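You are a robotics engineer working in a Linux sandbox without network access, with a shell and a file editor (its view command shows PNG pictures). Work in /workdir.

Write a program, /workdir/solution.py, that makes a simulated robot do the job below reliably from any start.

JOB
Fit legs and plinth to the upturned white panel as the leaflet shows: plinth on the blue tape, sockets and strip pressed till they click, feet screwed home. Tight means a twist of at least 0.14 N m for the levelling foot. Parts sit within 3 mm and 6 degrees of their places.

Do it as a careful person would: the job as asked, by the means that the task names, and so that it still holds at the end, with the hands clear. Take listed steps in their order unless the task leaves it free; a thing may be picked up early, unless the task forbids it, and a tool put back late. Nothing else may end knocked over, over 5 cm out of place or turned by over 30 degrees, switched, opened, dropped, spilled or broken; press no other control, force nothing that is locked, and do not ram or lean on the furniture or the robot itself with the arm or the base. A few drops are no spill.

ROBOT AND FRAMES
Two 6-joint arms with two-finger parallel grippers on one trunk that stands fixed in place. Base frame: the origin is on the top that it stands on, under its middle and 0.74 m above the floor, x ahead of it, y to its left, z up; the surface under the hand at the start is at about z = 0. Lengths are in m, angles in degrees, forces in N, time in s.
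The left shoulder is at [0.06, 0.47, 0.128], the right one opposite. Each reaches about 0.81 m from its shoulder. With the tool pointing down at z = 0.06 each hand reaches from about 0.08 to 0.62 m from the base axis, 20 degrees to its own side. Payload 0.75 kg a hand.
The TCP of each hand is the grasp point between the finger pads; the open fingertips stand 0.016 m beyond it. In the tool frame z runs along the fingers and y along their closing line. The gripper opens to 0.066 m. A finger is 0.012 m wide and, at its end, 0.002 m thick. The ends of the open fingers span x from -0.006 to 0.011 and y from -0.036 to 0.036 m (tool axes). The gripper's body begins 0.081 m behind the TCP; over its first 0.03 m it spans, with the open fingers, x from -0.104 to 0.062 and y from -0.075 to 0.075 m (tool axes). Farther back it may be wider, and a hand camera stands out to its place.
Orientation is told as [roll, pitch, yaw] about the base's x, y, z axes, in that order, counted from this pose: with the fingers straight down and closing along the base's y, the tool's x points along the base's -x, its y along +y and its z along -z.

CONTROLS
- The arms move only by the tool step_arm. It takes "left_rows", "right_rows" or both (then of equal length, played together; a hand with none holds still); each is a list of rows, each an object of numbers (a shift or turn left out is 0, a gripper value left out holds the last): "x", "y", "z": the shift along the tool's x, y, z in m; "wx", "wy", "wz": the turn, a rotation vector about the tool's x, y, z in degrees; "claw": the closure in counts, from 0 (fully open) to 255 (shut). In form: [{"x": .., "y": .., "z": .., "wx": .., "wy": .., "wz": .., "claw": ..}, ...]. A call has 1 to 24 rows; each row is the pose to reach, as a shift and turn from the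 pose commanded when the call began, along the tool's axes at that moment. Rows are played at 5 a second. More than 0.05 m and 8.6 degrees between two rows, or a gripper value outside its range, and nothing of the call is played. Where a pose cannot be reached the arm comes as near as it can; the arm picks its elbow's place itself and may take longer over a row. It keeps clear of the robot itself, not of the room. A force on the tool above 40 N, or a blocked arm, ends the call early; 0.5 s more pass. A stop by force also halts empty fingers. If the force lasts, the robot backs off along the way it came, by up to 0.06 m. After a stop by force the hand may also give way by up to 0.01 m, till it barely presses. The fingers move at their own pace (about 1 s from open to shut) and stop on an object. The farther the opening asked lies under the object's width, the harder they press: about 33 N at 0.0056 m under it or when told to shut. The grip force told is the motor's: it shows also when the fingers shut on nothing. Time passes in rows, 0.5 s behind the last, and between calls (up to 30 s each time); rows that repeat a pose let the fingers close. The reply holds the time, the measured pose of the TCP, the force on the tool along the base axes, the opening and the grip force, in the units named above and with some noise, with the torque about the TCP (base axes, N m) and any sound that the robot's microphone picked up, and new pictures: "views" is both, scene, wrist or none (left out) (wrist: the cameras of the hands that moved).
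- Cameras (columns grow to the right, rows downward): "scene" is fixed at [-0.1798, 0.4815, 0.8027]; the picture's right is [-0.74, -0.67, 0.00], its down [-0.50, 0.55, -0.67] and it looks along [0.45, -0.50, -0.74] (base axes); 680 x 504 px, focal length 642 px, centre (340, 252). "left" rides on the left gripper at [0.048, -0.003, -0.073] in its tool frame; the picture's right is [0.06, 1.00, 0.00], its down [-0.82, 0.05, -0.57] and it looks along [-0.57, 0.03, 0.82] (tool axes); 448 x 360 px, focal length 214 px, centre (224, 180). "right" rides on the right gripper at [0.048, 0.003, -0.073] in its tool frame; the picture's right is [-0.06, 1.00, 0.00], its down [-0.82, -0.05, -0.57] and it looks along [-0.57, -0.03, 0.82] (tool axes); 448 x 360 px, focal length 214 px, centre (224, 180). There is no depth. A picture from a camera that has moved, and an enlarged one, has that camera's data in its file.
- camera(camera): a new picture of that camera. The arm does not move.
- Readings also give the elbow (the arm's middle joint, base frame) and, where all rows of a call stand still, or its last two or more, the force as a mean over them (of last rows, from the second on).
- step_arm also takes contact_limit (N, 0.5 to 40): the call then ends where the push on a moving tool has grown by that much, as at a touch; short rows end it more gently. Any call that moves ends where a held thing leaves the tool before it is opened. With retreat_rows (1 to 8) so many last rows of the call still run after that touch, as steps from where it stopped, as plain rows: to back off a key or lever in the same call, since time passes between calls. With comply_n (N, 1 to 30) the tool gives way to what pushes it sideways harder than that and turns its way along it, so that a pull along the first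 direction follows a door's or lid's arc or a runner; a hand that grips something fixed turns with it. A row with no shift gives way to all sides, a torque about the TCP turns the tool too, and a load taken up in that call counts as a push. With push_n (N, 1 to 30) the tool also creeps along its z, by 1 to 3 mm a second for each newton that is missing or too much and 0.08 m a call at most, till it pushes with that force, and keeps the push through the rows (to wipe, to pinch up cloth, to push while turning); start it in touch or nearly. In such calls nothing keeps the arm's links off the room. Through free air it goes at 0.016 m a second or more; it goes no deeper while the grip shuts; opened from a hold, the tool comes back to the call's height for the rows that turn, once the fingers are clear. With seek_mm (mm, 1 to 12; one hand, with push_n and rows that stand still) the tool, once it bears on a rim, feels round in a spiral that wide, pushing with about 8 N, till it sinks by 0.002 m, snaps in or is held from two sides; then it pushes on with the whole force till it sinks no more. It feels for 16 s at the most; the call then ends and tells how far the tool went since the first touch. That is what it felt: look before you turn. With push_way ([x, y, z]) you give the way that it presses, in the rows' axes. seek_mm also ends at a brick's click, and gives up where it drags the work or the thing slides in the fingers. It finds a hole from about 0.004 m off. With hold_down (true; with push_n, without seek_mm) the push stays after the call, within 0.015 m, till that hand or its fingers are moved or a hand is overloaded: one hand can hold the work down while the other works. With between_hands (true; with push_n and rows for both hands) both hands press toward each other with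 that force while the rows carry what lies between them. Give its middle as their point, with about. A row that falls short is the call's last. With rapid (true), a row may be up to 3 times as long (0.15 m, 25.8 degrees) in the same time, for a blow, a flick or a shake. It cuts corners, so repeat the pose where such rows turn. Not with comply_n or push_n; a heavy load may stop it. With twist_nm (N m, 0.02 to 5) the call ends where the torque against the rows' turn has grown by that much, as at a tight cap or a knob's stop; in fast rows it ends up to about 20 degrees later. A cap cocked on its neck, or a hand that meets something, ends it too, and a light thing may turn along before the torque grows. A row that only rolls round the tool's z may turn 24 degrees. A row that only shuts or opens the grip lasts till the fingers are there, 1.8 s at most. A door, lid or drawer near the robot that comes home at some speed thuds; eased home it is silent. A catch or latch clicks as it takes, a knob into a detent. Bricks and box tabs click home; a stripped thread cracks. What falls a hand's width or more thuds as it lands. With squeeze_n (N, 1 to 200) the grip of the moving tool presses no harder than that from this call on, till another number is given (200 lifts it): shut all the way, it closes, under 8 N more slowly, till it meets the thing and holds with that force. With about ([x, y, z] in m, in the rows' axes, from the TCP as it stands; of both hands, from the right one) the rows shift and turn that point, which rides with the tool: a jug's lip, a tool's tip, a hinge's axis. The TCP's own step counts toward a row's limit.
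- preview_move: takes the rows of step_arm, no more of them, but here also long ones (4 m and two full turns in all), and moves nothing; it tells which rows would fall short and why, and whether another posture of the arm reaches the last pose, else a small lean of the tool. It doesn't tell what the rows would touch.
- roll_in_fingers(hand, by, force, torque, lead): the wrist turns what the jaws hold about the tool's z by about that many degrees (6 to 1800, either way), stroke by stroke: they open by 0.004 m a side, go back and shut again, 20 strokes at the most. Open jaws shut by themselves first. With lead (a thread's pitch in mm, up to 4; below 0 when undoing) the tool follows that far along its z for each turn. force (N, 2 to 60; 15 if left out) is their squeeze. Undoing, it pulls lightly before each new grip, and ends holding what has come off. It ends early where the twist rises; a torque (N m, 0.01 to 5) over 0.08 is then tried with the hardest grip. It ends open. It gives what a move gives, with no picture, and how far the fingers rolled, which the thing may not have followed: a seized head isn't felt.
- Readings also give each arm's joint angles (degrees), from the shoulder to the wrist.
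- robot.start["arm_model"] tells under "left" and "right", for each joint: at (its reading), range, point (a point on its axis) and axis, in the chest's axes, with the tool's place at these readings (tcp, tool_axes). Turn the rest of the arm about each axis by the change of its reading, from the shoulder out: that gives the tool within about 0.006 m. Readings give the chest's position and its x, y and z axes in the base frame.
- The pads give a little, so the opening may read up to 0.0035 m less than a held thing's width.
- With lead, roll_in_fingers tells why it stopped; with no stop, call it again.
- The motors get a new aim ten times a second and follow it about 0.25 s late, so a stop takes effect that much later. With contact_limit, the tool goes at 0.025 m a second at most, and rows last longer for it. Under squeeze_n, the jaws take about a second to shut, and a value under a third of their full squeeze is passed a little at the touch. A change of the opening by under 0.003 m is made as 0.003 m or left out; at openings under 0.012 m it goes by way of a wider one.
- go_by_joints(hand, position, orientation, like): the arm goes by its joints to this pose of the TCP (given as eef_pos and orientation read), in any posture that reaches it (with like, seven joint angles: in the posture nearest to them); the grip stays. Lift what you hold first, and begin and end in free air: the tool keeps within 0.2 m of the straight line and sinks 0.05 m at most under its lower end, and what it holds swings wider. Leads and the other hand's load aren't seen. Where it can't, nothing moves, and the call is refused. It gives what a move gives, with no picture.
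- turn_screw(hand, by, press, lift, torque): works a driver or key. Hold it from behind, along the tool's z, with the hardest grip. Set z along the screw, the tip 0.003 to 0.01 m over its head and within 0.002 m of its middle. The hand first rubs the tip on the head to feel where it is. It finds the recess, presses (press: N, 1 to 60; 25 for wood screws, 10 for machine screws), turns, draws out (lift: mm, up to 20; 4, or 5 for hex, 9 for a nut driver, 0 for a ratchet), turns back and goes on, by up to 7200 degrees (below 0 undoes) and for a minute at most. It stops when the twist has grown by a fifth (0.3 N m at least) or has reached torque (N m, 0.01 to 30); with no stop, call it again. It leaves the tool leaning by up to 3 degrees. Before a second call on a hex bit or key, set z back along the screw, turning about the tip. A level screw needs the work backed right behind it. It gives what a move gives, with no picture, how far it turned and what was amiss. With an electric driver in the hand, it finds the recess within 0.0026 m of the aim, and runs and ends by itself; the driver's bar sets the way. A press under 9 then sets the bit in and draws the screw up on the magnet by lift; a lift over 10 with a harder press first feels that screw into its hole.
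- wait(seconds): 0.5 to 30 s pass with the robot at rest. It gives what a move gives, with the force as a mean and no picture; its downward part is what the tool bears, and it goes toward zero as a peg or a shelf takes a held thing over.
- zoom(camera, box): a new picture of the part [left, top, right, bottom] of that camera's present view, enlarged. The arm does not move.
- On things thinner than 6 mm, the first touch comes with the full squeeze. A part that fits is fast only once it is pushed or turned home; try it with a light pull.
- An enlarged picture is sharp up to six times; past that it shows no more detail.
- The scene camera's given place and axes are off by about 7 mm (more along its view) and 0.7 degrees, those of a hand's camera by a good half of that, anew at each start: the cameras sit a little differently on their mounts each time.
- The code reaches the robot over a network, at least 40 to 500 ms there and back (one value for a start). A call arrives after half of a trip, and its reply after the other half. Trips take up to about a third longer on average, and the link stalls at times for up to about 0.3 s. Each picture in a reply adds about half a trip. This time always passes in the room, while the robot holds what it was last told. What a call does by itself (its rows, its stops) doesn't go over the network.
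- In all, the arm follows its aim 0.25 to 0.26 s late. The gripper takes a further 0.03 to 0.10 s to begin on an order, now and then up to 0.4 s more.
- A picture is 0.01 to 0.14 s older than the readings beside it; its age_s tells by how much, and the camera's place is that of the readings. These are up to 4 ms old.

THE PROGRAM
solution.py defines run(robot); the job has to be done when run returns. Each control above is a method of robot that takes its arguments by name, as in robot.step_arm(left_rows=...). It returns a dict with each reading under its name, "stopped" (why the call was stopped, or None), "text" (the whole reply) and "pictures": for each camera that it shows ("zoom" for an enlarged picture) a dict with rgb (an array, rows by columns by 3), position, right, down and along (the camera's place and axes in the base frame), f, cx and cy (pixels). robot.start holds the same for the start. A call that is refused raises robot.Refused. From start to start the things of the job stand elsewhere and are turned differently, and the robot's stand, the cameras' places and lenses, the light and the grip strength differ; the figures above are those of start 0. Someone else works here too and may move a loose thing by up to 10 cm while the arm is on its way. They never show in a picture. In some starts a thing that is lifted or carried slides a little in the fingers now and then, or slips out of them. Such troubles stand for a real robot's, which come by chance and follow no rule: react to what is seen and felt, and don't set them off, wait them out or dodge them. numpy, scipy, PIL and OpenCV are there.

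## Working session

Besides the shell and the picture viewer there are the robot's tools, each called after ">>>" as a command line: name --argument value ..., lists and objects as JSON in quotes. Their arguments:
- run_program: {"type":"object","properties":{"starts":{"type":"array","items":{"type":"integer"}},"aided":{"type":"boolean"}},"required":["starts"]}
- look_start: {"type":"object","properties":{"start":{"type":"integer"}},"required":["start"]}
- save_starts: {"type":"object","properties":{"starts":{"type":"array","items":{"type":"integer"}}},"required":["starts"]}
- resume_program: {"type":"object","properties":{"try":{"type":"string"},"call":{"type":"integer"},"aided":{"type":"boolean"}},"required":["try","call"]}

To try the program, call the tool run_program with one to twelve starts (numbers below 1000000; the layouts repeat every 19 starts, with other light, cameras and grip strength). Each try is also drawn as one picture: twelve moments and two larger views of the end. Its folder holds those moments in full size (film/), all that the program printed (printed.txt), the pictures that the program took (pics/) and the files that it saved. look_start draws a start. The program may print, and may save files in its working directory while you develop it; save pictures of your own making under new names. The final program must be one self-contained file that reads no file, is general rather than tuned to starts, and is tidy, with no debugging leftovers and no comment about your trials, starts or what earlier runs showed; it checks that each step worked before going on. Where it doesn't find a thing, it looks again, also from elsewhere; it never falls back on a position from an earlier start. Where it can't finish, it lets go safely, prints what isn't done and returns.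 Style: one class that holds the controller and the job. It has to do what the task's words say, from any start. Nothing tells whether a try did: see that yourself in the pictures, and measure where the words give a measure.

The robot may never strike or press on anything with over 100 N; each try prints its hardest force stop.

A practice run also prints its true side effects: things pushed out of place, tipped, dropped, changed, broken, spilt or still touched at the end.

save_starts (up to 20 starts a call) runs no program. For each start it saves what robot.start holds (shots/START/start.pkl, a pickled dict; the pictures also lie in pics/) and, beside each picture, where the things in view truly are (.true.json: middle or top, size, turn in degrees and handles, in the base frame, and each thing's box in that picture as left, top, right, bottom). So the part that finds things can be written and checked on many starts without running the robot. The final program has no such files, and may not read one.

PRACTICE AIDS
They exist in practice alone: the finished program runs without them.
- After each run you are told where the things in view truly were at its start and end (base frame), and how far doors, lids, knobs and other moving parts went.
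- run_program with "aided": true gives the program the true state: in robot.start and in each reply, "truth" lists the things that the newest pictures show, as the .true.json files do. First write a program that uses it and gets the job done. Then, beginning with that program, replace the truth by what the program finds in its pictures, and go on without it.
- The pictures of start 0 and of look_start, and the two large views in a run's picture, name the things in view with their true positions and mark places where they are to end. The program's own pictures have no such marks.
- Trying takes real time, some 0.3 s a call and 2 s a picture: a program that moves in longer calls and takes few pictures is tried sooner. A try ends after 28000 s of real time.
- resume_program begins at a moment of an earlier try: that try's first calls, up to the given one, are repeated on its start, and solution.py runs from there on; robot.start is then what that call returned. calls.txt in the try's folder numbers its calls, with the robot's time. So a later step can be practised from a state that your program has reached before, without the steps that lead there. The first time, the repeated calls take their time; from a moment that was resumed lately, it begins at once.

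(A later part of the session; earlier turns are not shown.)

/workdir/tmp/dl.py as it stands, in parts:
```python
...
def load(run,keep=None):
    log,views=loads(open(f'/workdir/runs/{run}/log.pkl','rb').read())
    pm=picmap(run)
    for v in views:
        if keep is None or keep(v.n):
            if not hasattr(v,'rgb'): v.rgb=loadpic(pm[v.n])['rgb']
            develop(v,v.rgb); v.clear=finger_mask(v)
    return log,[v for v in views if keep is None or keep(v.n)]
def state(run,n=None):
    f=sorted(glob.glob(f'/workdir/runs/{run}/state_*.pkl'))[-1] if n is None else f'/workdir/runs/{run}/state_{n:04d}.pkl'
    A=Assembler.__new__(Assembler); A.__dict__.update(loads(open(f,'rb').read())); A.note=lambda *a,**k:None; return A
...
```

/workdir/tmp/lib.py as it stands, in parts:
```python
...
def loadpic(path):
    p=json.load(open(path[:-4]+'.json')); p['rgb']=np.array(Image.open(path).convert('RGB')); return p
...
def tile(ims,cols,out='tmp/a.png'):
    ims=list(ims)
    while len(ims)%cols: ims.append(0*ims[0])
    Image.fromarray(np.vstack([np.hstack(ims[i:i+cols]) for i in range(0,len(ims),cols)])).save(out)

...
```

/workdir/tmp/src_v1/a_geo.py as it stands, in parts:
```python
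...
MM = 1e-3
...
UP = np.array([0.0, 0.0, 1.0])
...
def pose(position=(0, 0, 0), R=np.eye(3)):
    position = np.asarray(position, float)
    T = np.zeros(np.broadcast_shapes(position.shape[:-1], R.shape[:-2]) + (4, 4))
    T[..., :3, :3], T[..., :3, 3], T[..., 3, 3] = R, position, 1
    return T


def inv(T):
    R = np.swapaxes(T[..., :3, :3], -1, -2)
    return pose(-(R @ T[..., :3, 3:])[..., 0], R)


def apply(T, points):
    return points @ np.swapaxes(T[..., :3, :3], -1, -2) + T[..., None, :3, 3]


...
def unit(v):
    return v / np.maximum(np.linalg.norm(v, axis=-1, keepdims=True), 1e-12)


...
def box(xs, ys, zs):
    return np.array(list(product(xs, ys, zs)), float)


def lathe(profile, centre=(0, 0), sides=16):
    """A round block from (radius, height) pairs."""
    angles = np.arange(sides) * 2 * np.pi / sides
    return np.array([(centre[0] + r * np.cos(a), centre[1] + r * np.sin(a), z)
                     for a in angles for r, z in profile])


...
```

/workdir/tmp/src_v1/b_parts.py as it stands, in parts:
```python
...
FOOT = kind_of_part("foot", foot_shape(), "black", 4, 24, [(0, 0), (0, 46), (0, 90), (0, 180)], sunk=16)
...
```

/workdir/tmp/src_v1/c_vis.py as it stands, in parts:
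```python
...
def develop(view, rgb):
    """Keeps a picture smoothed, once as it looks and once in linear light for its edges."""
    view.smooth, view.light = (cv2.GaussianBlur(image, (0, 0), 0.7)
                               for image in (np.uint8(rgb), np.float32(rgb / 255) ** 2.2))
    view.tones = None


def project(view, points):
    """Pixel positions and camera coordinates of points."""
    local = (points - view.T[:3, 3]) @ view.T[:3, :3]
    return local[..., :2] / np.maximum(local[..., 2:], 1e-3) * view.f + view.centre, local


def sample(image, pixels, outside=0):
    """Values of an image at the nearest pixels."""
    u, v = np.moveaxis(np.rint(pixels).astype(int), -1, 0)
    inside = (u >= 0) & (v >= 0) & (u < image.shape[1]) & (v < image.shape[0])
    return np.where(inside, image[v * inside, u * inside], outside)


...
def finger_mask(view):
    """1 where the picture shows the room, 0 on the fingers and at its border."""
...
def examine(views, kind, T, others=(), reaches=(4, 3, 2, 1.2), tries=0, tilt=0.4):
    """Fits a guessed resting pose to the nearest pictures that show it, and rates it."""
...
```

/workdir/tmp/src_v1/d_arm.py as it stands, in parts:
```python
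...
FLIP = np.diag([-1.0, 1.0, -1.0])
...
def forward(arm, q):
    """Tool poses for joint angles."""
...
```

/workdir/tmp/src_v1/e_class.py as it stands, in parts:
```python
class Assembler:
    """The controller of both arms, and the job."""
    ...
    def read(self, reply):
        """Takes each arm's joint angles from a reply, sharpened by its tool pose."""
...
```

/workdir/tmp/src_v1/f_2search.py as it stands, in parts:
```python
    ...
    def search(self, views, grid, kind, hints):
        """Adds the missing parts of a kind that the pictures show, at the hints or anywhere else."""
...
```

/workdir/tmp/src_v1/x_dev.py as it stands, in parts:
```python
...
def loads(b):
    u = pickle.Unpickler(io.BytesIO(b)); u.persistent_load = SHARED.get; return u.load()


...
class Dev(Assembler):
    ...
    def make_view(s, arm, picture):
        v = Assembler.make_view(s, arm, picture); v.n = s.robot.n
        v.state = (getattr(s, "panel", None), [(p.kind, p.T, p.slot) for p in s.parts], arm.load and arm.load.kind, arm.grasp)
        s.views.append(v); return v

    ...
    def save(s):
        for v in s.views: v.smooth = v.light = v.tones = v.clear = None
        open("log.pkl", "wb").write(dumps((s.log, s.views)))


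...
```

>>> resume_program --try "036_start71" --call 485 --aided true

```text
start 71: the program ran to its end; ended at 916 s after 6 calls; force stops 0; side effects: leg foot3 is still touched; picture: runs/038_start71/film.png
truly, at the start (base frame, m): slim unit floor panel middle [0.338, -0.026, 0.009], turned -91.0 degrees; square leg middle [0.309, 0.172, 0.06], turned -89.0 degrees; square leg middle [0.315, -0.232, 0.06], turned -90.0 degrees; square leg middle [0.308, 0.256, 0.06], turned -89.0 degrees; square leg middle [0.315, -0.316, 0.06], turned -90.0 degrees; red plinth collar middle [0.458, -0.232, 0.031], turned -90.0 degrees; red plinth collar middle [0.458, -0.316, 0.031], turned -90.0 degrees; notched green plinth middle [0.35, -0.406, 0.066], turned 0.0 degrees; vent grille middle [0.453, 0.215, 0.045], turned -89.0 degrees; leg socket middle [0.239, 0.171, 0.031], turned -89.0 degrees; levelling foot middle [0.379, 0.172, 0.021], turned -89.0 degrees; leg socket middle [0.245, -0.232, 0.031], turned -90.0 degrees; levelling foot middle [0.385, -0.232, 0.021], turned -90.0 degrees; leg socket middle [0.238, 0.255, 0.031], turned -89.0 degrees; levelling foot middle [0.378, 0.256, 0.021], turned -89.0 degrees; leg socket middle [0.168, -0.302, 0.019], turned -93.0 degrees
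truly, at the end (base frame, m): slim unit floor panel middle [0.336, -0.026, 0.009], turned -90.0 degrees; square leg middle [0.266, 0.065, 0.064], turned -91.0 degrees; square leg middle [0.266, -0.117, 0.064], turned 0.0 degrees; square leg middle [0.406, 0.064, 0.064], turned 179.0 degrees; square leg middle [0.406, -0.116, 0.064], turned -92.0 degrees; red plinth collar middle [0.26, -0.116, 0.055], turned -90.0 degrees; red plinth collar middle [0.26, 0.065, 0.055], turned -91.0 degrees; notched green plinth middle [0.35, -0.406, 0.066], turned 0.0 degrees; vent grille middle [0.453, 0.215, 0.045], turned -89.0 degrees; leg socket middle [0.266, 0.065, 0.027], turned -90.0 degrees; levelling foot middle [0.406, 0.064, 0.101], turned -114.0 degrees; leg socket middle [0.266, -0.115, 0.027], turned -90.0 degrees; levelling foot middle [0.406, -0.116, 0.101], turned -60.0 degrees; leg socket middle [0.406, 0.064, 0.027], turned -90.0 degrees; levelling foot middle [0.266, 0.065, 0.101], turned -102.0 degrees; leg socket middle [0.406, -0.116, 0.027], turned -90.0 degrees
start {'right_eef_pos': [0.2675, -0.1109, 0.1328], 'right_orientation': [-2.6, -1.1, 65.3], 'right_contact_force': [-1.0, 0.6, -0.1], 'right_grip_width': 0.0396}
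    square leg [0.266, -0.117, 0.064] 2 0.0
    red plinth collar [0.26, -0.116, 0.055] 0 -90.0
    leg socket [0.266, -0.115, 0.027] 0 -90.0
wait {'right_eef_pos': [0.2677, -0.111, 0.133], 'right_orientation': [-2.6, -1.1, 65.3], 'right_contact_force': [-1.1, -1.2, -1.0], 'right_grip_width': 0.0396}
    square leg [0.266, -0.117, 0.064] 2 0.0
    red plinth collar [0.26, -0.116, 0.055] 0 -90.0
    leg socket [0.266, -0.115, 0.027] 0 -90.0
cam {}
    square leg [0.266, -0.117, 0.064] 2 0.0
    red plinth collar [0.26, -0.116, 0.055] 0 -90.0
    leg socket [0.266, -0.115, 0.027] 0 -90.0
scene {}
    square leg [0.266, -0.117, 0.064] 2 0.0
    red plinth collar [0.26, -0.116, 0.055] 0 -90.0
    leg socket [0.266, -0.115, 0.027] 0 -90.0
left {}
    square leg [0.266, -0.117, 0.064] 2 0.0
    red plinth collar [0.26, -0.116, 0.055] 0 -90.0
    leg socket [0.266, -0.115, 0.027] 0 -90.0
    levelling foot [0.266, -0.117, 0.112] 5 0.0
```

```bash
cd /workdir; cp tmp/final_v1.py solution.py; ls runs/038_start71/pics; python3 - <<'E'
from PIL import Image
import glob
l=[f for f in sorted(glob.glob('runs/038_start71/pics/*.png')) if 'left' in f][-1]
z=[f for f in sorted(glob.glob('runs/038_start71/pics/*.png')) if 'zoom' in f][-1]
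a=Image.open(l).convert('RGB').resize((896,720),Image.LANCZOS); b=Image.open(z).convert('RGB').resize((600,600))
W=Image.new('RGB',(1496,720)); W.paste(a,(0,0)); W.paste(b,(896,0)); W.save('tmp/b.png')
E
```

```text
538_right.json
538_right.png
539_scene.json
539_scene.png
540_zoom.json
540_zoom.png
542_left.json
542_left.png
```

View /workdir/tmp/b.png

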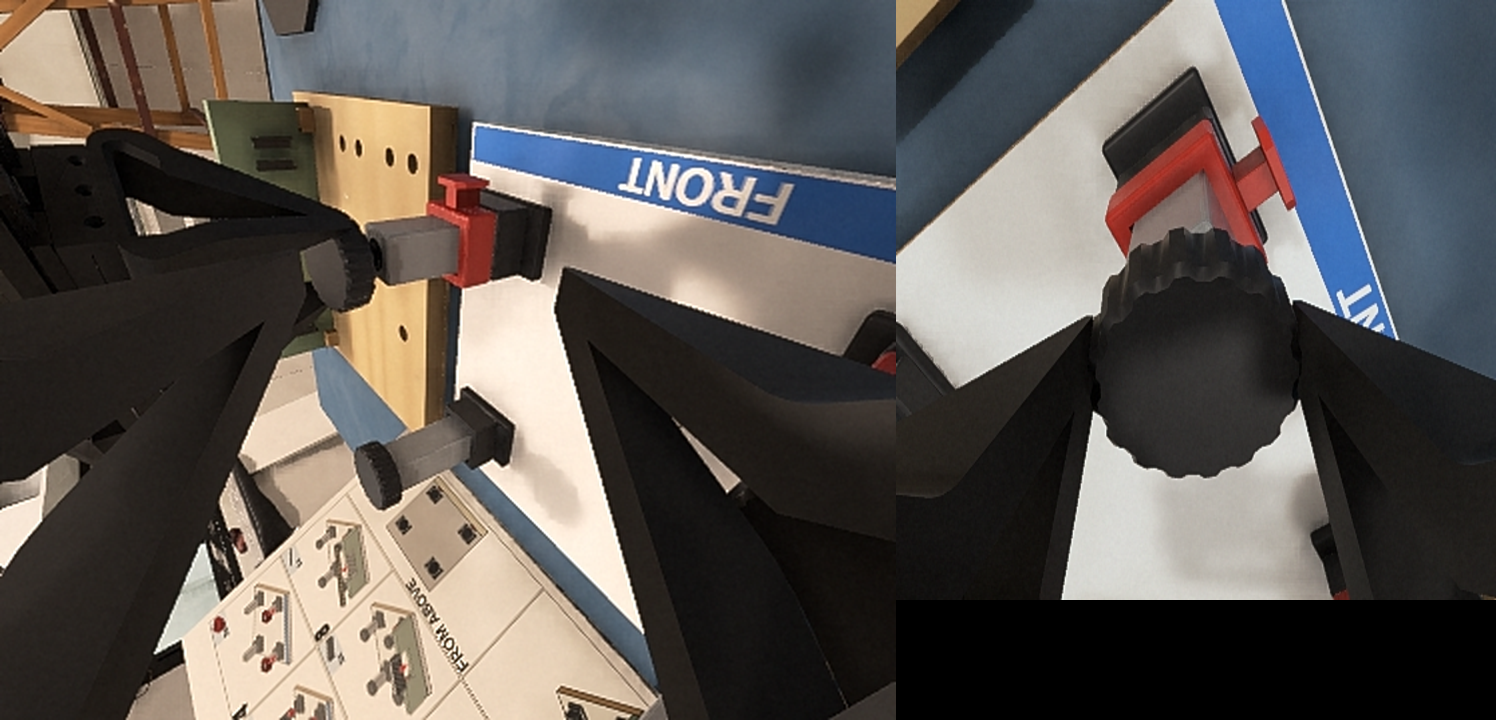

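```bash
cd /workdir && cat > solution.py <<'E'
def run(robot):
    def show(r, tag):
        print(tag, {k: r[k] for k in r if k.startswith("right_") and k[6:] in ("eef_pos", "orientation", "contact_force", "grip_width")}, [l for l in r["text"].splitlines() if l.startswith("heard")])
        for t in r.get("truth") or []:
            if "centre" in t and "foot" in t["name"] and abs(t["centre"][0] - 0.24) < 0.08 and abs(t["centre"][1] + 0.11) < 0.06:
                print("   ", t["name"], t["centre"], t.get("tilt"), t.get("yaw"))
    show(robot.start, "start")
    show(robot.camera(camera="right"), "cam")
    robot.go_by_joints(hand="left", position=[0.24, 0.0, 0.15], orientation=[-55, 0, 0])
    show(robot.camera(camera="left"), "left")
    for _ in range(3):
        show(robot.step_arm(right_rows=[{"z": -0.006}, {"z": -0.012}], views="none"), "up")
        show(robot.camera(camera="left"), "left")
E
```

```text
(no output)
```

>>> resume_program --try "036_start71" --call 486 --aided true

```text
start 71: the program ran to its end; ended at 920 s after 9 calls; force stops 0; side effects: none; picture: runs/039_start71/film.png
truly, at the start (base frame, m): slim unit floor panel middle [0.338, -0.026, 0.009], turned -91.0 degrees; square leg middle [0.309, 0.172, 0.06], turned -89.0 degrees; square leg middle [0.315, -0.232, 0.06], turned -90.0 degrees; square leg middle [0.308, 0.256, 0.06], turned -89.0 degrees; square leg middle [0.315, -0.316, 0.06], turned -90.0 degrees; red plinth collar middle [0.458, -0.232, 0.031], turned -90.0 degrees; red plinth collar middle [0.458, -0.316, 0.031], turned -90.0 degrees; notched green plinth middle [0.35, -0.406, 0.066], turned 0.0 degrees; vent grille middle [0.453, 0.215, 0.045], turned -89.0 degrees; leg socket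 middle [0.239, 0.171, 0.031], turned -89.0 degrees; levelling foot middle [0.379, 0.172, 0.021], turned -89.0 degrees; leg socket middle [0.245, -0.232, 0.031], turned -90.0 degrees; levelling foot middle [0.385, -0.232, 0.021], turned -90.0 degrees; leg socket middle [0.238, 0.255, 0.031], turned -89.0 degrees; levelling foot middle [0.378, 0.256, 0.021], turned -89.0 degrees; leg socket middle [0.168, -0.302, 0.019], turned -93.0 degrees
truly, at the end (base frame, m): slim unit floor panel middle [0.336, -0.026, 0.009], turned -90.0 degrees; square leg middle [0.266, 0.065, 0.064], turned -91.0 degrees; square leg middle [0.266, -0.115, 0.064], turned 0.0 degrees; square leg middle [0.406, 0.064, 0.064], turned 179.0 degrees; square leg middle [0.406, -0.116, 0.064], turned -92.0 degrees; red plinth collar middle [0.259, -0.115, 0.055], turned -90.0 degrees; red plinth collar middle [0.26, 0.065, 0.055], turned -91.0 degrees; notched green plinth middle [0.35, -0.406, 0.066], turned 0.0 degrees; vent grille middle [0.453, 0.215, 0.045], turned -89.0 degrees; leg socket middle [0.266, 0.065, 0.027], turned -90.0 degrees; levelling foot middle [0.406, 0.064, 0.101], turned -114.0 degrees; leg socket middle [0.266, -0.115, 0.027], turned -90.0 degrees; levelling foot middle [0.406, -0.116, 0.101], turned -60.0 degrees; leg socket middle [0.406, 0.064, 0.027], turned -90.0 degrees; levelling foot middle [0.266, 0.065, 0.101], turned -102.0 degrees; leg socket middle [0.406, -0.116, 0.027], turned -90.0 degrees
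start {'right_eef_pos': [0.2681, -0.1117, 0.1332], 'right_orientation': [-2.6, -1.1, 65.4], 'right_contact_force': [-0.9, -0.5, -1.5], 'right_grip_width': 0.0515} []
cam {} []
left {} []
up {'right_eef_pos': [0.2675, -0.1129, 0.138], 'right_orientation': [-2.5, -0.3, 65.3], 'right_contact_force': [-1.1, -2.1, -4.1], 'right_grip_width': 0.0515} []
left {} []
up {'right_eef_pos': [0.2675, -0.1133, 0.1463], 'right_orientation': [-2.5, 0.3, 65.2], 'right_contact_force': [0.7, -1.3, -3.9], 'right_grip_width': 0.0515} []
left {} []
up {'right_eef_pos': [0.2673, -0.113, 0.1573], 'right_orientation': [-2.5, 0.3, 65.2], 'right_contact_force': [0.4, -0.2, -4.4], 'right_grip_width': 0.0515} []
left {} []
```

```bash
cd /workdir; cp tmp/final_v1.py solution.py; python3 - <<'E'
from PIL import Image
import glob
fs=sorted(glob.glob('runs/039_start71/pics/*.png'))
print(fs)
W=Image.new('RGB',(448*3,360))
for i,f in enumerate([fs[0],fs[1],fs[-1]]): W.paste(Image.open(f).convert('RGB'),(448*i,0))
W.save('tmp/b.png')
E
```

```text
['runs/039_start71/pics/539_right.png', 'runs/039_start71/pics/541_left.png', 'runs/039_start71/pics/543_left.png', 'runs/039_start71/pics/545_left.png', 'runs/039_start71/pics/547_left.png']
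```

View /workdir/tmp/b.png

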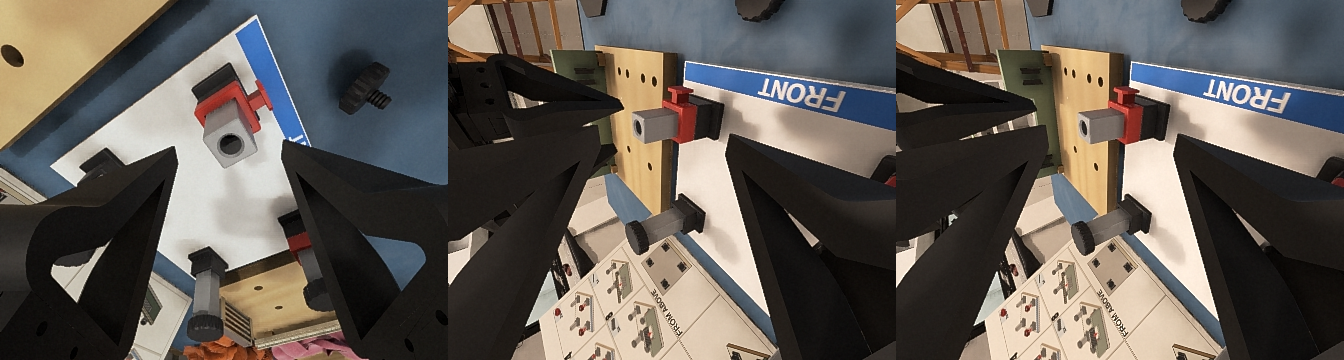

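```bash
cd /workdir && grep -A14 "MOVE foot" runs/037_start71/notes.txt | grep -v "align\|checkpoint\|panel \|hostraw" | tail -22 | cut -c1-210; cat > tmp/g1.py <<'E'
exec(open('tmp/lib.py').read()); exec(open('src/x_dev.py').read())
import re
rows=[]
for d in sorted(glob.glob('runs/03[237]_start*')+glob.glob('runs/027_start*')):
    if not os.path.exists(d+'/log.pkl'): continue
    log,views=loads(open(d+'/log.pkl','rb').read()); L={e[0]:e for e in log}
    kind=None; last=None; tries=0
    for l in open(d+'/notes.txt'):
        m=re.match(r'\[(\d+) \S+\] (.*)',l)
        if not m: continue
        n,t=int(m[1]),m[2]
        if t.startswith('MOVE'): kind=t.split()[1]; h=re.search(r'arm=(\w+)',t)[1]; last=None; tries=0
        if kind=='foot' and t.startswith('hover'): tries+=1
        if kind=='foot' and t.startswith('sunk'): last=(n,np.array(re.search(r'at=\[(.*?)\]',t)[1].split(),float))
        if t.startswith(('checkpoint','SETBACK')) and last:
            n,at=last; last=None
            if n+2 not in L: continue
            z=[L[k][3][h+'_eef_pos'][2]*1000 for k in (n,n+1,n+2)]
            xy=(np.array(L[n+2][3][h+'_eef_pos'])-L[n+1][3][h+'_eef_pos'])*1000
            rows.append((d[5:],tries,at[2],at[2]+z[1]-z[0],np.hypot(*at[:2]),np.linalg.norm(xy[:2]),xy[2],L[n+1][3][h+'_contact_force'][2]))
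A=np.array([r[1:] for r in rows]); print(len(A))
for i,nm in enumerate('tries sunk final lateral spring_xy spring_z Fz'.split()): print(nm,np.percentile(A[:,i],[0,2,10,50,90,98,100]))
for r in sorted(rows,key=lambda r:-r[3])[:8]: print(r[0],np.array(r[1:]))
E
python3 tmp/g1.py
```

```text
[360 662s] sunk at=[-0.7 -0.1 -5.2  0.   0.9  1.2] F=[ 4.5 -5.3  1.4] width=39.6
--
[409 0s] MOVE foot cost=0.89 arm=left at=[372.4 258.2  22. ] to=[261.4  66.  101. ] stop=False
[411 0s] pick look merit=0.79 moved=[-0.3  0.4  0.3 -0.   0.   0.7]
[414 768s] gripped width=39.9 miss=[-0.2 -0.4 -0.2 -0.  -0.1  0.2]
[417 0s] grasp firm=0.68 n=91 d=[-0.2  0.3 -0.3 -0.  -0.  -0.1] tipped=0.67 t=-1.14 slid=0.68 e=[ 0.   0.4 -0.8 -0.  -0.5 -0.1]
[417 0s] host support=0.81 n=40 off=[ 0.7 -0.3 -0.1  0.2  0.4  0. ]
[419 0s] grasp firm=0.69 n=91 d=[-0.3  0.4 -0.1  0.  -0.  -0.1] tipped=0.68 t=-1.06 slid=0.69 e=[-0.1  0.5 -0.5 -0.1 -0.5 -0. ]
[419 0s] host support=0.0 n=0 off=[ 0.7 -0.3 -0.1  0.2  0.4  0. ]
[426 787s] hover at=[ 0.1 -0.7 20.4 -0.3 -0.1  0.6] F=[ 0.2 -0.4 -1.1] width=39.9
[427 789s] sunk at=[ 0.2 -0.1 -5.9  0.5  0.9  0.6] F=[ 1.1  0.  -2.5] width=39.9
--
[473 0s] MOVE foot cost=1.46 arm=right at=[ 382.2 -314.3   23.3] to=[ 259.3 -113.9  101. ] stop=False
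[477 0s] pick look merit=0.71 moved=[-0.1 -0.   0.9 -0.1  0.1  0.7]
[480 899s] gripped width=39.6 miss=[-0.8  0.1  0.1  0.1 -0.2 -0.1]
[483 0s] grasp firm=0.57 n=79 d=[ 0.9  0.2  0.4 -0.   0.  -0. ] tipped=0.56 t=4.86 slid=0.58 e=[-0.   0.2  0.6 -0.1  2.7  0. ]
[483 0s] host support=0.91 n=75 off=[-0.1  0.  -0.  -0.  -0.   0.2]
[485 0s] grasp firm=0.55 n=79 d=[ 0.8  0.2  0.3 -0.   0.   0. ] tipped=0.55 t=4.53 slid=0.6 e=[ 0.4  0.4  0.1 -0.   2.4 -0.1]
[485 0s] host support=0.91 n=19 off=[-0.2 -0.  -0.   0.  -0.1  0.2]
[486 912s] hover at=[ 0.3  0.2 21.1 -0.1 -0.1 -0.1] F=[1.  1.9 0.3] width=39.6
[487 915s] sunk at=[ 0.5 -0.   0.1  0.6 -0.1 -0.2] F=[-0.2  2.1  3.8] width=39.6
[488 917s] sunk at=[ 0.6 -0.3 -0.1  0.7 -0.1 -0.3] F=[-1.6 -4.1  4.6] width=39.6
125
tries [ 1.  1.  1.  1.  1. 12. 12.]
sunk [-7.2 -7.  -6.6 -5.3 11.2 16.1 16.3]
final [-7.5 -7.3 -7.  -6.4  9.6 26.6 29.3]
lateral [0.1 0.1 0.3 0.6 1.3 4.7 5.6]
spring_xy [0.  0.  0.1 0.2 0.7 1.  1.4]
spring_z [-2.7 -1.  -0.2  0.   0.2  0.8  1.7]
Fz [-5.1 -4.4 -2.6  0.4  3.2  6.8  7.6]
027_start20 [12.  16.3 29.3  5.3  0.9 -0.2  1.7]
027_start20 [12.  16.2 27.   4.1  0.5  0.1 -0.8]
027_start20 [12.  15.9 26.9  4.2  0.7 -0.5 -1.7]
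027_start20 [12.  16.3 26.3  5.6  0.9 -0.7 -0.7]
027_start20 [12.  15.8 25.1  4.4  0.6 -0.4 -1.1]
027_start20 [12.  15.4 25.1  5.   0.6  0.2 -1.6]
027_start30 [ 1.  11.5 11.8  0.9  0.3  0.5 -3.9]
027_start32 [ 1.   8.7 10.5  1.1  0.4  0.2 -5.1]
```

```bash
cd /workdir && sed -i "s/+glob.glob('runs\/027_start\*')//; s/\[:8\]/[:14]/" tmp/g1.py && python3 tmp/g1.py; grep -A40 "MOVE foot" runs/037_start71/notes.txt | grep -v "align\|checkpoint\|panel \|hostraw" | sed -n '/^\[488/,/^\[50/p' | cut -c1-200 | head -12
```

```text
80
tries [ 1.  1.  1.  1.  1.  1. 11.]
sunk [-7.2 -7.1 -6.7 -5.8 -4.6 -4.4 -3.8]
final [-7.5 -7.3 -7.1 -6.7 -6.2 -5.1 -4.4]
lateral [0.1 0.1 0.2 0.6 1.2 1.6 2.2]
spring_xy [0.  0.  0.1 0.2 0.7 1.  1.1]
spring_z [-1.1 -0.8 -0.2  0.   0.2  0.9  1.7]
Fz [-4.8 -4.4 -2.8  0.5  3.5  6.7  7.3]
037_start71 [11.  -4.4 -4.4  2.2  0.1  0.1  2.7]
032_start46 [ 1.  -4.5 -4.5  0.5  0.2  0.9 -4.5]
032_start45 [ 1.  -6.  -5.5  0.3  0.  -0.7 -4.3]
033_start52 [ 1.  -5.7 -5.6  0.5  0.1  0.9 -3.4]
033_start53 [ 1.  -6.7 -5.7  0.6  0.6  0.2  0.4]
033_start48 [ 1.  -4.4 -5.8  1.2  0.   0.1 -0.4]
033_start52 [ 1.  -5.6 -6.   0.3  0.1  0.   1.6]
032_start39 [ 1.  -5.3 -6.2  0.2  0.6  0.  -1.3]
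033_start53 [ 1.  -6.1 -6.2  0.8  0.   0.   2. ]
033_start54 [ 1.  -6.2 -6.2  0.3  0.2  0.  -1.5]
032_start47 [ 1.  -6.1 -6.3  0.9  0.2  0.2 -1.6]
033_start54 [ 1.  -4.9 -6.3  1.1  0.1 -0.1  4. ]
032_start39 [ 1.  -5.8 -6.3  0.4  0.1  0.  -0.4]
032_start43 [ 1.  -6.3 -6.3  0.4  0.3  0.6 -3.3]
[488 917s] sunk at=[ 0.6 -0.3 -0.1  0.7 -0.1 -0.3] F=[-1.6 -4.1  4.6] width=39.6
[490 0s] grasp firm=0.54 n=79 d=[ 0.9  0.2  0.2 -0.   0.  -0. ] tipped=0.57 t=4.73 slid=0.6 e=[ 0.5  0.3 -0.3 -0.   3.2 -0.1]
[490 0s] host support=0.9 n=21 off=[-0.4  0.  -0.  -0.  -0.2  0.1]
[491 921s] hover at=[ 0.2 -0.4 21.3 -0.6 -0.  -0.3] F=[ 0.6  0.9 -1. ] width=39.6
[492 923s] sunk at=[ 0.1 -0.6 -0.1  0.1 -0.1 -0.3] F=[0.1 2.  3.8] width=39.6
[493 926s] sunk at=[ 0.1 -1.4 -0.1 -0.  -0.1 -0.3] F=[ 0.1 -0.8  5.5] width=39.6
[495 0s] grasp firm=0.54 n=79 d=[ 0.9  0.1  0.3 -0.   0.   0. ] tipped=0.56 t=4.52 slid=0.59 e=[ 0.5  0.4 -0.3 -0.   3.2 -0.1]
[495 0s] host support=0.89 n=24 off=[-0.5  0.1 -0.  -0.1 -0.3  0.1]
[497 931s] hover at=[ 0.4  2.4 19.4 -0.2 -0.1  0.1] F=[0.6 1.2 0.4] width=39.6
[498 933s] sunk at=[ 0.2  0.3 -1.5  0.4 -0.   0.1] F=[0.8 0.7 3.1] width=39.6
[499 935s] sunk at=[-0.1  0.2 -1.7  0.5  0.   0.2] F=[ 0.1 -3.1  3.3] width=39.6
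[501 0s] grasp firm=0.58 n=79 d=[ 0.9  0.3  0.2  0.   0.  -0. ] tipped=0.58 t=3.59 slid=0.61 e=[ 0.6  0.3 -0.3 -0.   2.8 -0. ]
```

```bash
cd /workdir && sed -n '/^\[473 /,/^\[56[0-9] /p' runs/037_start71/notes.txt | grep "sunk\|grasp\|sits" | cut -c1-150 | awk '{print $1,$3,$4,$5,$6,$7,$8,$9,$10,$11,$12,$13,$14}' | awk 'NR%3!=2' | cut -c1-110 | tail -20; cat > tmp/g2.py <<'E'
import re,glob,numpy as np
np.set_printoptions(precision=1,suppress=True,linewidth=200)
for d in sorted(glob.glob('runs/03[237]_start*')):
    out=[];kind=None
    for l in open(d+'/notes.txt'):
        t=l.split('] ',1)[-1]
        if t.startswith('MOVE'): kind=t.split()[1]; h=re.search(r'arm=(\w)',t)[1]; first=True
        if kind=='foot' and t.startswith('grasp') and first:
            first=False; g=lambda k:float(re.search(r'\b'+k+r'=(\S+)',t)[1])
            out.append('%s %.2f %+.2f %+.1f'%(h,g('firm'),g('tipped')-g('firm'),g('t')))
    print(d[5:],' | '.join(out))
E
python3 tmp/g2.py
```

```text
[490 grasp firm=0.54 n=79 d=[ 0.9 0.2 0.2 -0. 0. -0. ] tipped=0.57
[492 sunk at=[ 0.1 -0.6 -0.1 0.1 -0.1 -0.3] F=[0.1 2. 3.8] width=39.6
[495 grasp firm=0.54 n=79 d=[ 0.9 0.1 0.3 -0. 0. 0. ] tipped=0.56
[498 sunk at=[ 0.2 0.3 -1.5 0.4 -0. 0.1] F=[0.8 0.7 3.1] width=39.6
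[501 grasp firm=0.58 n=79 d=[ 0.9 0.3 0.2 0. 0. -0. ] tipped=0.58
[503 sunk at=[ 0.4 -0.1 0.4 0. -0. 1.2] F=[-0.7 -3.9 2.7] width=39.6
[506 grasp firm=0.56 n=79 d=[ 1. 0.3 0.2 0. 0. -0. ] tipped=0.58
[508 sunk at=[ 0.1 -0.4 0.2 0.2 -0.1 2.4] F=[0.7 1.2 5. ]
[511 grasp firm=0.56 n=79 d=[ 0.9 0.2 0.3 -0. 0. -0. ] tipped=0.57
[515 sunk at=[ 0.2 -0.4 -0.3 0.5 0.1 -6.3] F=[-1. -3. 1.3] width=39.6
[518 grasp firm=0.57 n=79 d=[ 0.8 0.2 0.3 -0. 0. -0. ] tipped=0.56
[523 sunk at=[ 0.1 -0.1 0.1 -0.1 -0.1 1.5] F=[-0.5 -2.8 3.7] width=39.6
[526 grasp firm=0.58 n=79 d=[ 0.8 0.3 0.2 0. 0. -0. ] tipped=0.56
[528 sunk at=[ 0.6 -1.7 0.5 -0.1 0.1 -3.9] F=[-0.2 0. 5.3] width=39.6
[531 grasp firm=0.56 n=79 d=[ 0.8 0.2 0.3 -0. 0. -0. ] tipped=0.58
[537 sunk at=[-0.2 0.1 -1.7 -0. 0.2 -6. ] F=[-1. -0.9 3.3] width=39.6
[540 grasp firm=0.59 n=79 d=[ 0.8 0.1 0.3 0. 0. -0. ] tipped=0.59
[544 sunk at=[ 0.2 -1.2 0.8 -0.7 -0. 1.9] F=[-1. -2. 5.] width=39.6
[547 grasp firm=0.58 n=80 d=[0.8 0.2 0.2 0. 0. 0. ] tipped=0.59 t=3.47
[551 sunk at=[-0.1 -0.6 -2.4 0.5 0.1 -3.8] F=[-1.1 -2.1 0.5] width=39.6 
032_start38 
032_start39 r 0.63 +0.00 +1.1 | r 0.70 -0.03 +1.3 | l 0.64 +0.00 -1.1 | l 0.79 +0.00 -0.4
032_start40 r 0.59 -0.02 -1.9 | l 0.58 -0.01 +0.3 | r 0.61 -0.07 +2.0 | l 0.69 -0.02 +0.3
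032_start41 l 0.61 +0.00 -2.8 | r 0.64 -0.01 -2.0 | r 0.50 +0.06 -5.0 | l 0.64 +0.02 -1.0
032_start42 r 0.62 +0.01 -1.3 | l 0.65 -0.03 -0.5 | r 0.65 +0.01 -1.9 | l 0.67 -0.08 +2.2
032_start43 r 0.68 -0.01 -2.4 | l 0.61 -0.01 -0.4 | l 0.67 +0.01 -0.9 | r 0.63 +0.00 -1.1
032_start44 r 0.58 +0.01 -1.8 | l 0.67 +0.01 -0.5 | l 0.67 +0.00 +0.1 | r 0.60 -0.04 -0.3
032_start45 r 0.65 -0.02 -1.2 | l 0.65 -0.02 -0.2 | r 0.65 +0.03 -1.5 | l 0.69 -0.01 -0.6
032_start46 r 0.66 +0.00 -0.1 | l 0.63 -0.02 -0.6 | l 0.63 -0.01 -0.5 | r 0.64 +0.03 -2.5
032_start47 r 0.62 +0.02 -0.5 | l 0.61 -0.01 -0.1 | l 0.63 -0.02 -0.6 | r 0.69 +0.00 -0.3
033_start48 r 0.74 -0.01 +2.5 | l 0.64 +0.00 +0.8 | l 0.32 +0.09 -9.8 | r 0.70 -0.04 +0.7
033_start49 l 0.66 +0.02 +0.3 | r 0.60 +0.00 -0.1 | l 0.63 +0.03 -2.4 | r 0.62 +0.02 -2.8
033_start50 r 0.65 -0.03 -3.7 | l 0.69 +0.01 +0.7 | l 0.73 -0.01 +0.7 | r 0.54 +0.05 -1.4
033_start51 r 0.70 +0.00 -2.0 | l 0.65 -0.01 +0.6 | r 0.69 +0.01 -0.4 | l 0.67 +0.00 -0.2
033_start52 r 0.57 +0.02 -1.4 | l 0.67 +0.00 +0.0 | l 0.66 +0.02 -1.2 | r 0.64 -0.12 +2.4
033_start53 r 0.74 -0.03 -0.9 | l 0.62 +0.02 -2.9 | r 0.55 +0.01 +3.3 | l 0.49 -0.01 -1.1
033_start54 r 0.66 +0.00 -2.9 | l 0.67 +0.01 +0.5 | r 0.72 -0.08 -2.0 | l 0.65 -0.02 -0.6
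033_start55 r 0.51 +0.01 -1.8 | l 0.59 +0.02 -2.4 | r 0.59 +0.03 -1.8 | l 0.66 -0.02 -1.9
033_start56 r 0.65 -0.02 -2.7 | l 0.66 +0.06 -2.1 | l 0.65 +0.03 -0.9 | r 0.67 -0.03 -2.0
033_start57 r 0.63 +0.01 +0.1 | l 0.65 +0.00 +1.3 | r 0.67 +0.00 -1.8 | l 0.74 -0.03 +0.4
037_start71 r 0.65 -0.01 +0.6 | l 0.68 -0.02 -0.8 | l 0.68 -0.01 -1.1 | r 0.57 -0.01 +4.9
```

```bash
cd /workdir && sed -n 327,346p solution.py; cat > tmp/g3.py <<'E'
exec(open('tmp/lib.py').read()); exec(open('src/x_dev.py').read())
data=[]
def picof(d,v,cache={}):
    if d not in cache: cache[d]=[(f,np.array(json.load(open(f[:-4]+'.json'))['position'])) for f in glob.glob(d+'/pics/*_*t.png')]
    cam=(forward(v.arm,v.q)@v.arm.given_mount)[:3,3]
    f,p=min(cache[d],key=lambda e:np.linalg.norm(e[1]-cam)); return f if np.linalg.norm(p-cam)<2e-4 else None
for d in sorted(glob.glob('runs/03[237]_start*')):
    log,views=loads(open(d+'/log.pkl','rb').read())
    first=next((v.state[1] for v in views if v.state[1]),[])
    for i,v in enumerate(views):
        parts=v.state[1] or first
        feet=[T for k,T,s in parts if k is FOOT and T[2,2]>0.95]
        if v.state[2] is FOOT or not feet: continue
        f=None
        for T in feet:
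            dist=np.linalg.norm(v.T[:3,3]-T[:3,3]); px=project(v,T[None,:3,3])[0][0]
            if dist>(0.45 if not v.state[1] else 0.17) or not(20<px[0]<428 and 20<px[1]<340) or (inv(v.T)@T)[2,3]<0.03: continue
            f=f or picof(d,v)
            if f: data.append((d[5:],f,v.T,v.f,v.centre,v.width,v.arm.mount,T,0,not v.state[1]))
    print(d,len(data),end='; ')
pickle.dump(data,open('tmp/feet_up.pkl','wb'))
E
python3 tmp/g3.py
```

```text
def develop(view, rgb):
    """Keeps a picture smoothed, once as it looks and once in linear light for its edges."""
    view.smooth, view.light = (cv2.GaussianBlur(image, (0, 0), 0.7)
                               for image in (np.uint8(rgb), np.float32(rgb / 255) ** 2.2))
    view.tones = None


def project(view, points):
    """Pixel positions and camera coordinates of points."""
    local = (points - view.T[:3, 3]) @ view.T[:3, :3]
    return local[..., :2] / np.maximum(local[..., 2:], 1e-3) * view.f + view.centre, local


def sample(image, pixels, outside=0):
    """Values of an image at the nearest pixels."""
    u, v = np.moveaxis(np.rint(pixels).astype(int), -1, 0)
    inside = (u >= 0) & (v >= 0) & (u < image.shape[1]) & (v < image.shape[0])
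    return np.where(inside, image[v * inside, u * inside], outside)


runs/032_start38 42; runs/032_start39 83; runs/032_start40 141; runs/032_start41 199; runs/032_start42 256; runs/032_start43 313; runs/032_start44 371; runs/032_start45 430; runs/032_start46 488; runs/032_start47 545; runs/033_start48 600; runs/033_start49 660; runs/033_start50 720; runs/033_start51 775; runs/033_start52 833; runs/033_start53 934; runs/033_start54 992; runs/033_start55 1048; runs/033_start56 1102; runs/033_start57 1158; runs/037_start71 1215; 
```

```bash
cd /workdir && cat > tmp/g4.py <<'E'
exec(open('tmp/lib.py').read()); exec(open('src/x_dev.py').read())
st=loads(open(sorted(glob.glob('runs/037_start71/state_04*.pkl'))[-1],'rb').read())
A=Assembler.__new__(Assembler); A.__dict__.update(st)
def V(lo,hi):
    out=[]
    for f in sorted(glob.glob('runs/036_start71/pics/*.png')):
        n,h=os.path.basename(f)[:-4].split('_')
        if lo<=int(n)<=hi:
            arm=A.arms[h]; arm.width=0.066; v=A.make_view(arm,loadpic(f)); v.file=f; v.n=int(n); out.append(v)
    return out
data=[]
for lo,hi,T0 in ((539,591,None),(610,1048,pose((0.263,-0.113,0.101))),(1423,1468,pose((0.263,-0.113,0.101)))):
    vs=V(lo,hi)
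    if T0 is None:
        v=[v for v in vs if v.n==591][0]; ray=v.T[:3,:3]@np.r_[(np.array([228,127])-v.centre)/v.f,1]
        T0=pose(v.T[:3,3]+ray*(0.008-v.T[2,3])/ray[2]-0.008*UP)
    p=max((examine(vs,FOOT,pose(np.r_[dx,dy,0]*MM)@T0,(),tries=4) for dx in(-5,0,5) for dy in (-5,0,5)),key=lambda p:p.merit)
    q=examine(vs,FOOT,p.T@pose(14*MM*UP,FLIP),())
    print(lo,p.T[:3,3]*1000,p.merit,q.merit)
    for v in vs:
        T=p.T; dist=np.linalg.norm(v.T[:3,3]-T[:3,3]); px=project(v,T[None,:3,3])[0][0]
        if dist<0.45 and 20<px[0]<428 and 20<px[1]<340 and (inv(v.T)@T)[2,3]>0.03:
            if dist<0.17: T=examine([v],FOOT,T,(),(4,2.5,1.5,1),12).T
            data.append(('71_%d'%lo,v.file,v.T,v.f,v.centre,v.width,v.arm.mount,T,1,dist>0.17))
pickle.dump(data,open('tmp/feet_dn.pkl','wb')); print(len(data))
E
python3 tmp/g4.py; cat > tmp/g5.py <<'E'
exec(open('tmp/lib.py').read())
D=pickle.load(open('tmp/feet_up.pkl','rb'))+pickle.load(open('tmp/feet_dn.pkl','rb'))
out=[]
for d,f,T,fo,c,w,mount,P,lab,sv in D:
    v=Record(T=T,f=fo,centre=c,width=w,arm=Record(mount=mount)); develop(v,np.array(Image.open(f).convert('RGB')))
    v.tool=T@inv(mount); v.clear=finger_mask(v); v.light=None
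    out.append((d,f,v,P,lab,sv))
keep=[o for o in out if sample(o[2].clear,project(o[2],apply(o[3],lathe([(12,14)],sides=8)*MM))[0]).all()]
pickle.dump(keep,open('tmp/feet.pkl','wb')); print(len(out),len(keep),sum(o[4] for o in keep))
def crop(o):
    v,P=o[2],o[3]; px=project(v,apply(P,14*MM*UP[None]))[0][0]; r=v.f*0.03/np.linalg.norm(v.T[:3,3]-P[:3,3])
    im=cv2.warpAffine(v.smooth,np.array([[50/r,0,50-50/r*px[0]],[0,50/r,50-50/r*px[1]]]),(100,100),flags=cv2.INTER_CUBIC)
    return np.uint8(255*(im/255)**0.6)
rng=np.random.default_rng(0)
dn=[o for o in keep if o[4]][:32]; close=[o for o in keep if not o[4] and not o[5]]; far=[o for o in keep if not o[4] and o[5]]
ims=[crop(o) for o in dn]; ims+=[0*ims[0]]*(-len(ims)%16)
ims+=[crop(close[i]) for i in rng.choice(len(close),32,replace=False)]+[crop(far[i]) for i in rng.choice(len(far),32,replace=False)]
tile(ims,16)
E
python3 tmp/g5.py
```

```text
539 [155.9 -81.    0.1] 0.8361609788023759 0.6837938993842402
610 [ 259.8 -120.1  101.5] 0.6317868576288179 0.5309366989444625
1423 [ 257.2 -122.7  101.1] 0.6812630340524726 0.6339625784935516
24
1239 962 21
```

View /workdir/tmp/a.png

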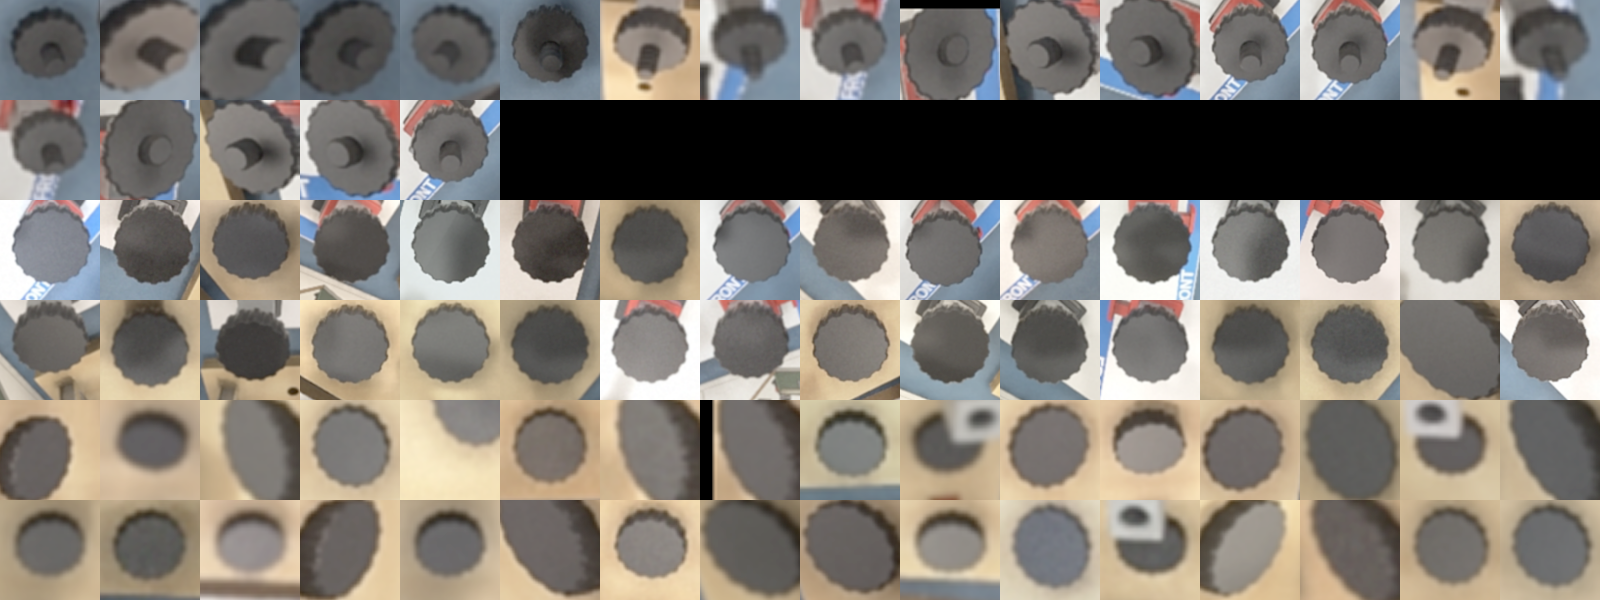

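```bash
cd /workdir && cat > tmp/g6.py <<'E'
exec(open('tmp/lib.py').read())
K=pickle.load(open('tmp/feet.pkl','rb'))
def rough(v,T,R,order):
    g=box(np.linspace(-R,R,13),np.linspace(-R,R,13),(14,)); g=g[np.hypot(g[:,0],g[:,1])<R*1.01]
    px=project(v,apply(T,g*MM))[0]; x,y=g[:,0],g[:,1]
    lv=np.log(np.mean([sample(v.smooth[...,c],px) for c in range(3)],0)+12.)
    B=np.c_[x*0+1,x,y] if order==1 else np.c_[x*0+1,x,y,x*x,x*y,y*y]
    return np.std(lv-B@np.linalg.lstsq(B,lv,rcond=None)[0])
def facing(o): return unit(o[2].T[:3,3]-o[3][:3,3])@o[3][:3,2]
K=[o for o in K if facing(o)>0.5]
for R,order in ((10,1),(10,2),(12,2),(14,2)):
    f=np.array([rough(o[2],o[3],R,order) for o in K]); lab=np.array([o[4] for o in K])>0; sv=np.array([bool(o[5]) for o in K])
    print(R,order,'dn',np.sort(f[lab])*100)
    print('   up close',np.percentile(f[~lab&~sv],[50,90,97,99,100])*100,(~lab&~sv).sum(),'far',np.percentile(f[~lab&sv],[50,75,90,97,99,100])*100)
f=np.array([rough(o[2],o[3],12,2) for o in K])
def crop(o):
    v,P=o[2],o[3]; px=project(v,apply(P,14*MM*UP[None]))[0][0]; r=v.f*0.03/np.linalg.norm(v.T[:3,3]-P[:3,3])
    im=cv2.warpAffine(v.smooth,np.array([[50/r,0,50-50/r*px[0]],[0,50/r,50-50/r*px[1]]]),(100,100),flags=cv2.INTER_CUBIC)
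    return np.uint8(255*(im/255)**0.6)
idx=[i for i in np.argsort(-f) if not lab[i] and not sv[i]][:16]; print(f[idx]*100)
tile([crop(K[i]) for i in idx],16)
E
python3 tmp/g6.py
```

```text
10 1 dn [13.49 13.95 14.8  18.21 18.28 18.46 18.84 19.47 19.62 19.82 21.46 22.03 23.24 25.06 31.86 31.9  37.69 37.9  37.97 39.81 40.16]
   up close [3.   6.24 7.87 9.07 9.65] 265 far [ 1.09  1.64  2.55 16.65 22.11 27.94]
10 2 dn [ 7.19  7.48  9.4  10.25 10.56 10.59 11.81 12.13 14.57 15.03 15.59 16.2  16.46 17.93 18.28 19.1  19.34 19.95 22.28 24.02 24.23]
   up close [1.85 3.65 4.34 5.01 5.11] 265 far [ 0.97  1.44  2.32 11.2  13.5  17.73]
12 2 dn [ 8.26  8.32  9.3   9.9  11.05 11.14 11.19 11.54 13.59 14.46 14.61 14.66 14.83 18.17 21.99 22.15 22.21 22.26 22.44 23.65 25.31]
   up close [2.22 4.58 5.46 5.74 6.86] 265 far [ 1.07  1.54  4.5  13.28 15.27 18.4 ]
14 2 dn [ 9.43  9.47  9.51 10.41 11.11 11.5  13.17 13.39 13.69 14.44 15.01 15.16 16.33 18.3  21.75 22.46 22.76 22.94 24.54 24.59 25.34]
   up close [ 2.74  5.48  6.38  7.   17.25] 265 far [ 1.17  1.76  8.65 14.93 17.51 20.45]
[6.86 6.69 5.9  5.64 5.64 5.6  5.54 5.52 5.46 5.27 5.16 5.01 4.99 4.96 4.93 4.92]
```

View /workdir/tmp/a.png

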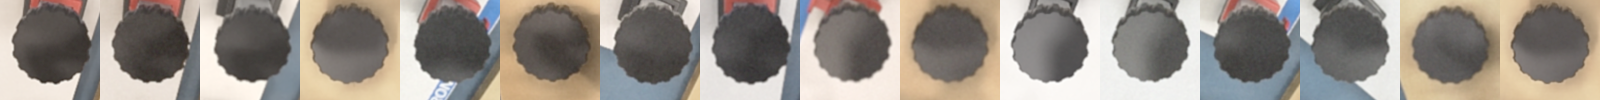

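```bash
cd /workdir && cat > tmp/g7.py <<'E'
exec(open('tmp/lib.py').read())
K=pickle.load(open('tmp/feet.pkl','rb'))
def facing(o): return unit(o[2].T[:3,3]-o[3][:3,3])@o[3][:3,2]
K=[o for o in K if facing(o)>0.5]
lab=np.array([o[4] for o in K])>0; sv=np.array([bool(o[5]) for o in K])
def patch(v,T,R,n):
    g=box(np.linspace(-R,R,n),np.linspace(-R,R,n),(14,))
    return np.float32(np.log(sample(v.smooth[...,1],project(v,apply(T,g*MM))[0])+12.).reshape(n,n))
def show(name,f):
    f=np.array(f)*100
    print(name,'dn',np.sort(f[lab])[:5],'close dn',np.sort(f[lab&~sv])[:3],'| up close',np.percentile(f[~lab&~sv],[50,97,100]),'far',np.percentile(f[~lab&sv],[50,75,90]))
for R,n in ((10,21),(11,23)):
    P=[patch(o[2],o[3],R,n) for o in K]
    for s,b in ((1,3),(1,2),(1.5,3)):
        show('dog %d %s %s'%(R,s,b),[(cv2.GaussianBlur(p,(0,0),s)-cv2.GaussianBlur(p,(0,0),b)).std() for p in P])
    for k in (7,11):
        show('hat %d %d'%(R,k),[cv2.morphologyEx(cv2.blur(p,(3,3)),cv2.MORPH_BLACKHAT,np.ones((k,k)))[2:-2,2:-2].max() for p in P])
    x,y=np.meshgrid(*[np.linspace(-1,1,n)]*2)
    for deg in (3,4):
        B=np.array([(x**i*y**j).ravel() for i in range(deg+1) for j in range(deg+1-i)]).T
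        show('poly %d %d'%(R,deg),[np.std(p.ravel()-B@np.linalg.lstsq(B,p.ravel(),rcond=None)[0]) for p in [cv2.blur(p,(2,2)) for p in P]])
E
python3 tmp/g7.py
```

```text
dog 10 1 3 dn [5.43 5.77 6.25 6.73 7.44] close dn [7.76 8.37 8.6 ] | up close [1.52 3.49 4.67] far [0.66 0.95 1.84]
dog 10 1 2 dn [2.99 3.07 3.57 3.68 4.05] close dn [4.54 4.81 4.97] | up close [0.82 1.74 3.29] far [0.42 0.6  1.14]
dog 10 1.5 3 dn [4.04 4.35 4.47 5.1  5.55] close dn [5.61 6.1  6.25] | up close [1.14 2.67 3.58] far [0.45 0.65 1.32]
hat 10 7 dn [14.85 15.43 20.55 22.66 23.82] close dn [27.96 36.83 39.52] | up close [ 3.38  8.91 12.25] far [2.38 3.67 5.23]
hat 10 11 dn [30.87 34.36 44.51 44.52 44.9 ] close dn [47.4  56.58 59.14] | up close [ 6.93 17.74 27.22] far [3.37 4.92 7.24]
poly 10 3 dn [ 6.66  6.84  8.17  9.65 10.58] close dn [11.1  11.93 12.04] | up close [1.51 3.61 6.2 ] far [0.91 1.33 2.3 ]
poly 10 4 dn [4.94 5.17 6.51 6.89 7.56] close dn [9.21 9.68 9.94] | up close [1.23 2.65 5.5 ] far [0.82 1.19 2.  ]
dog 11 1 3 dn [5.08 5.24 5.65 6.02 6.62] close dn [7.58 7.68 7.81] | up close [ 1.59  3.36 11.81] far [0.7  1.   3.27]
dog 11 1 2 dn [2.78 2.8  3.23 3.31 3.66] close dn [4.39 4.51 4.54] | up close [0.82 1.66 7.57] far [0.46 0.64 2.07]
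dog 11 1.5 3 dn [3.77 3.96 4.05 4.53 4.91] close dn [5.5  5.51 5.65] | up close [1.2  2.64 7.85] far [0.48 0.69 2.2 ]
hat 11 7 dn [14.85 17.19 20.55 23.82 24.69] close dn [28.69 36.83 39.52] | up close [ 3.51  9.91 43.77] far [2.69 3.91 5.59]
hat 11 11 dn [32.82 34.36 41.67 44.51 44.52] close dn [41.67 56.58 59.14] | up close [ 7.66 18.54 45.34] far [3.71 5.26 7.6 ]
poly 11 3 dn [ 7.22  7.3   7.84 10.03 10.83] close dn [11.87 12.21 12.42] | up close [ 1.73  4.05 14.07] far [1.01 1.44 3.94]
poly 11 4 dn [5.29 5.29 6.51 7.59 7.73] close dn [9.55 9.65 9.74] | up close [ 1.3   2.94 10.91] far [0.92 1.3  3.02]
```

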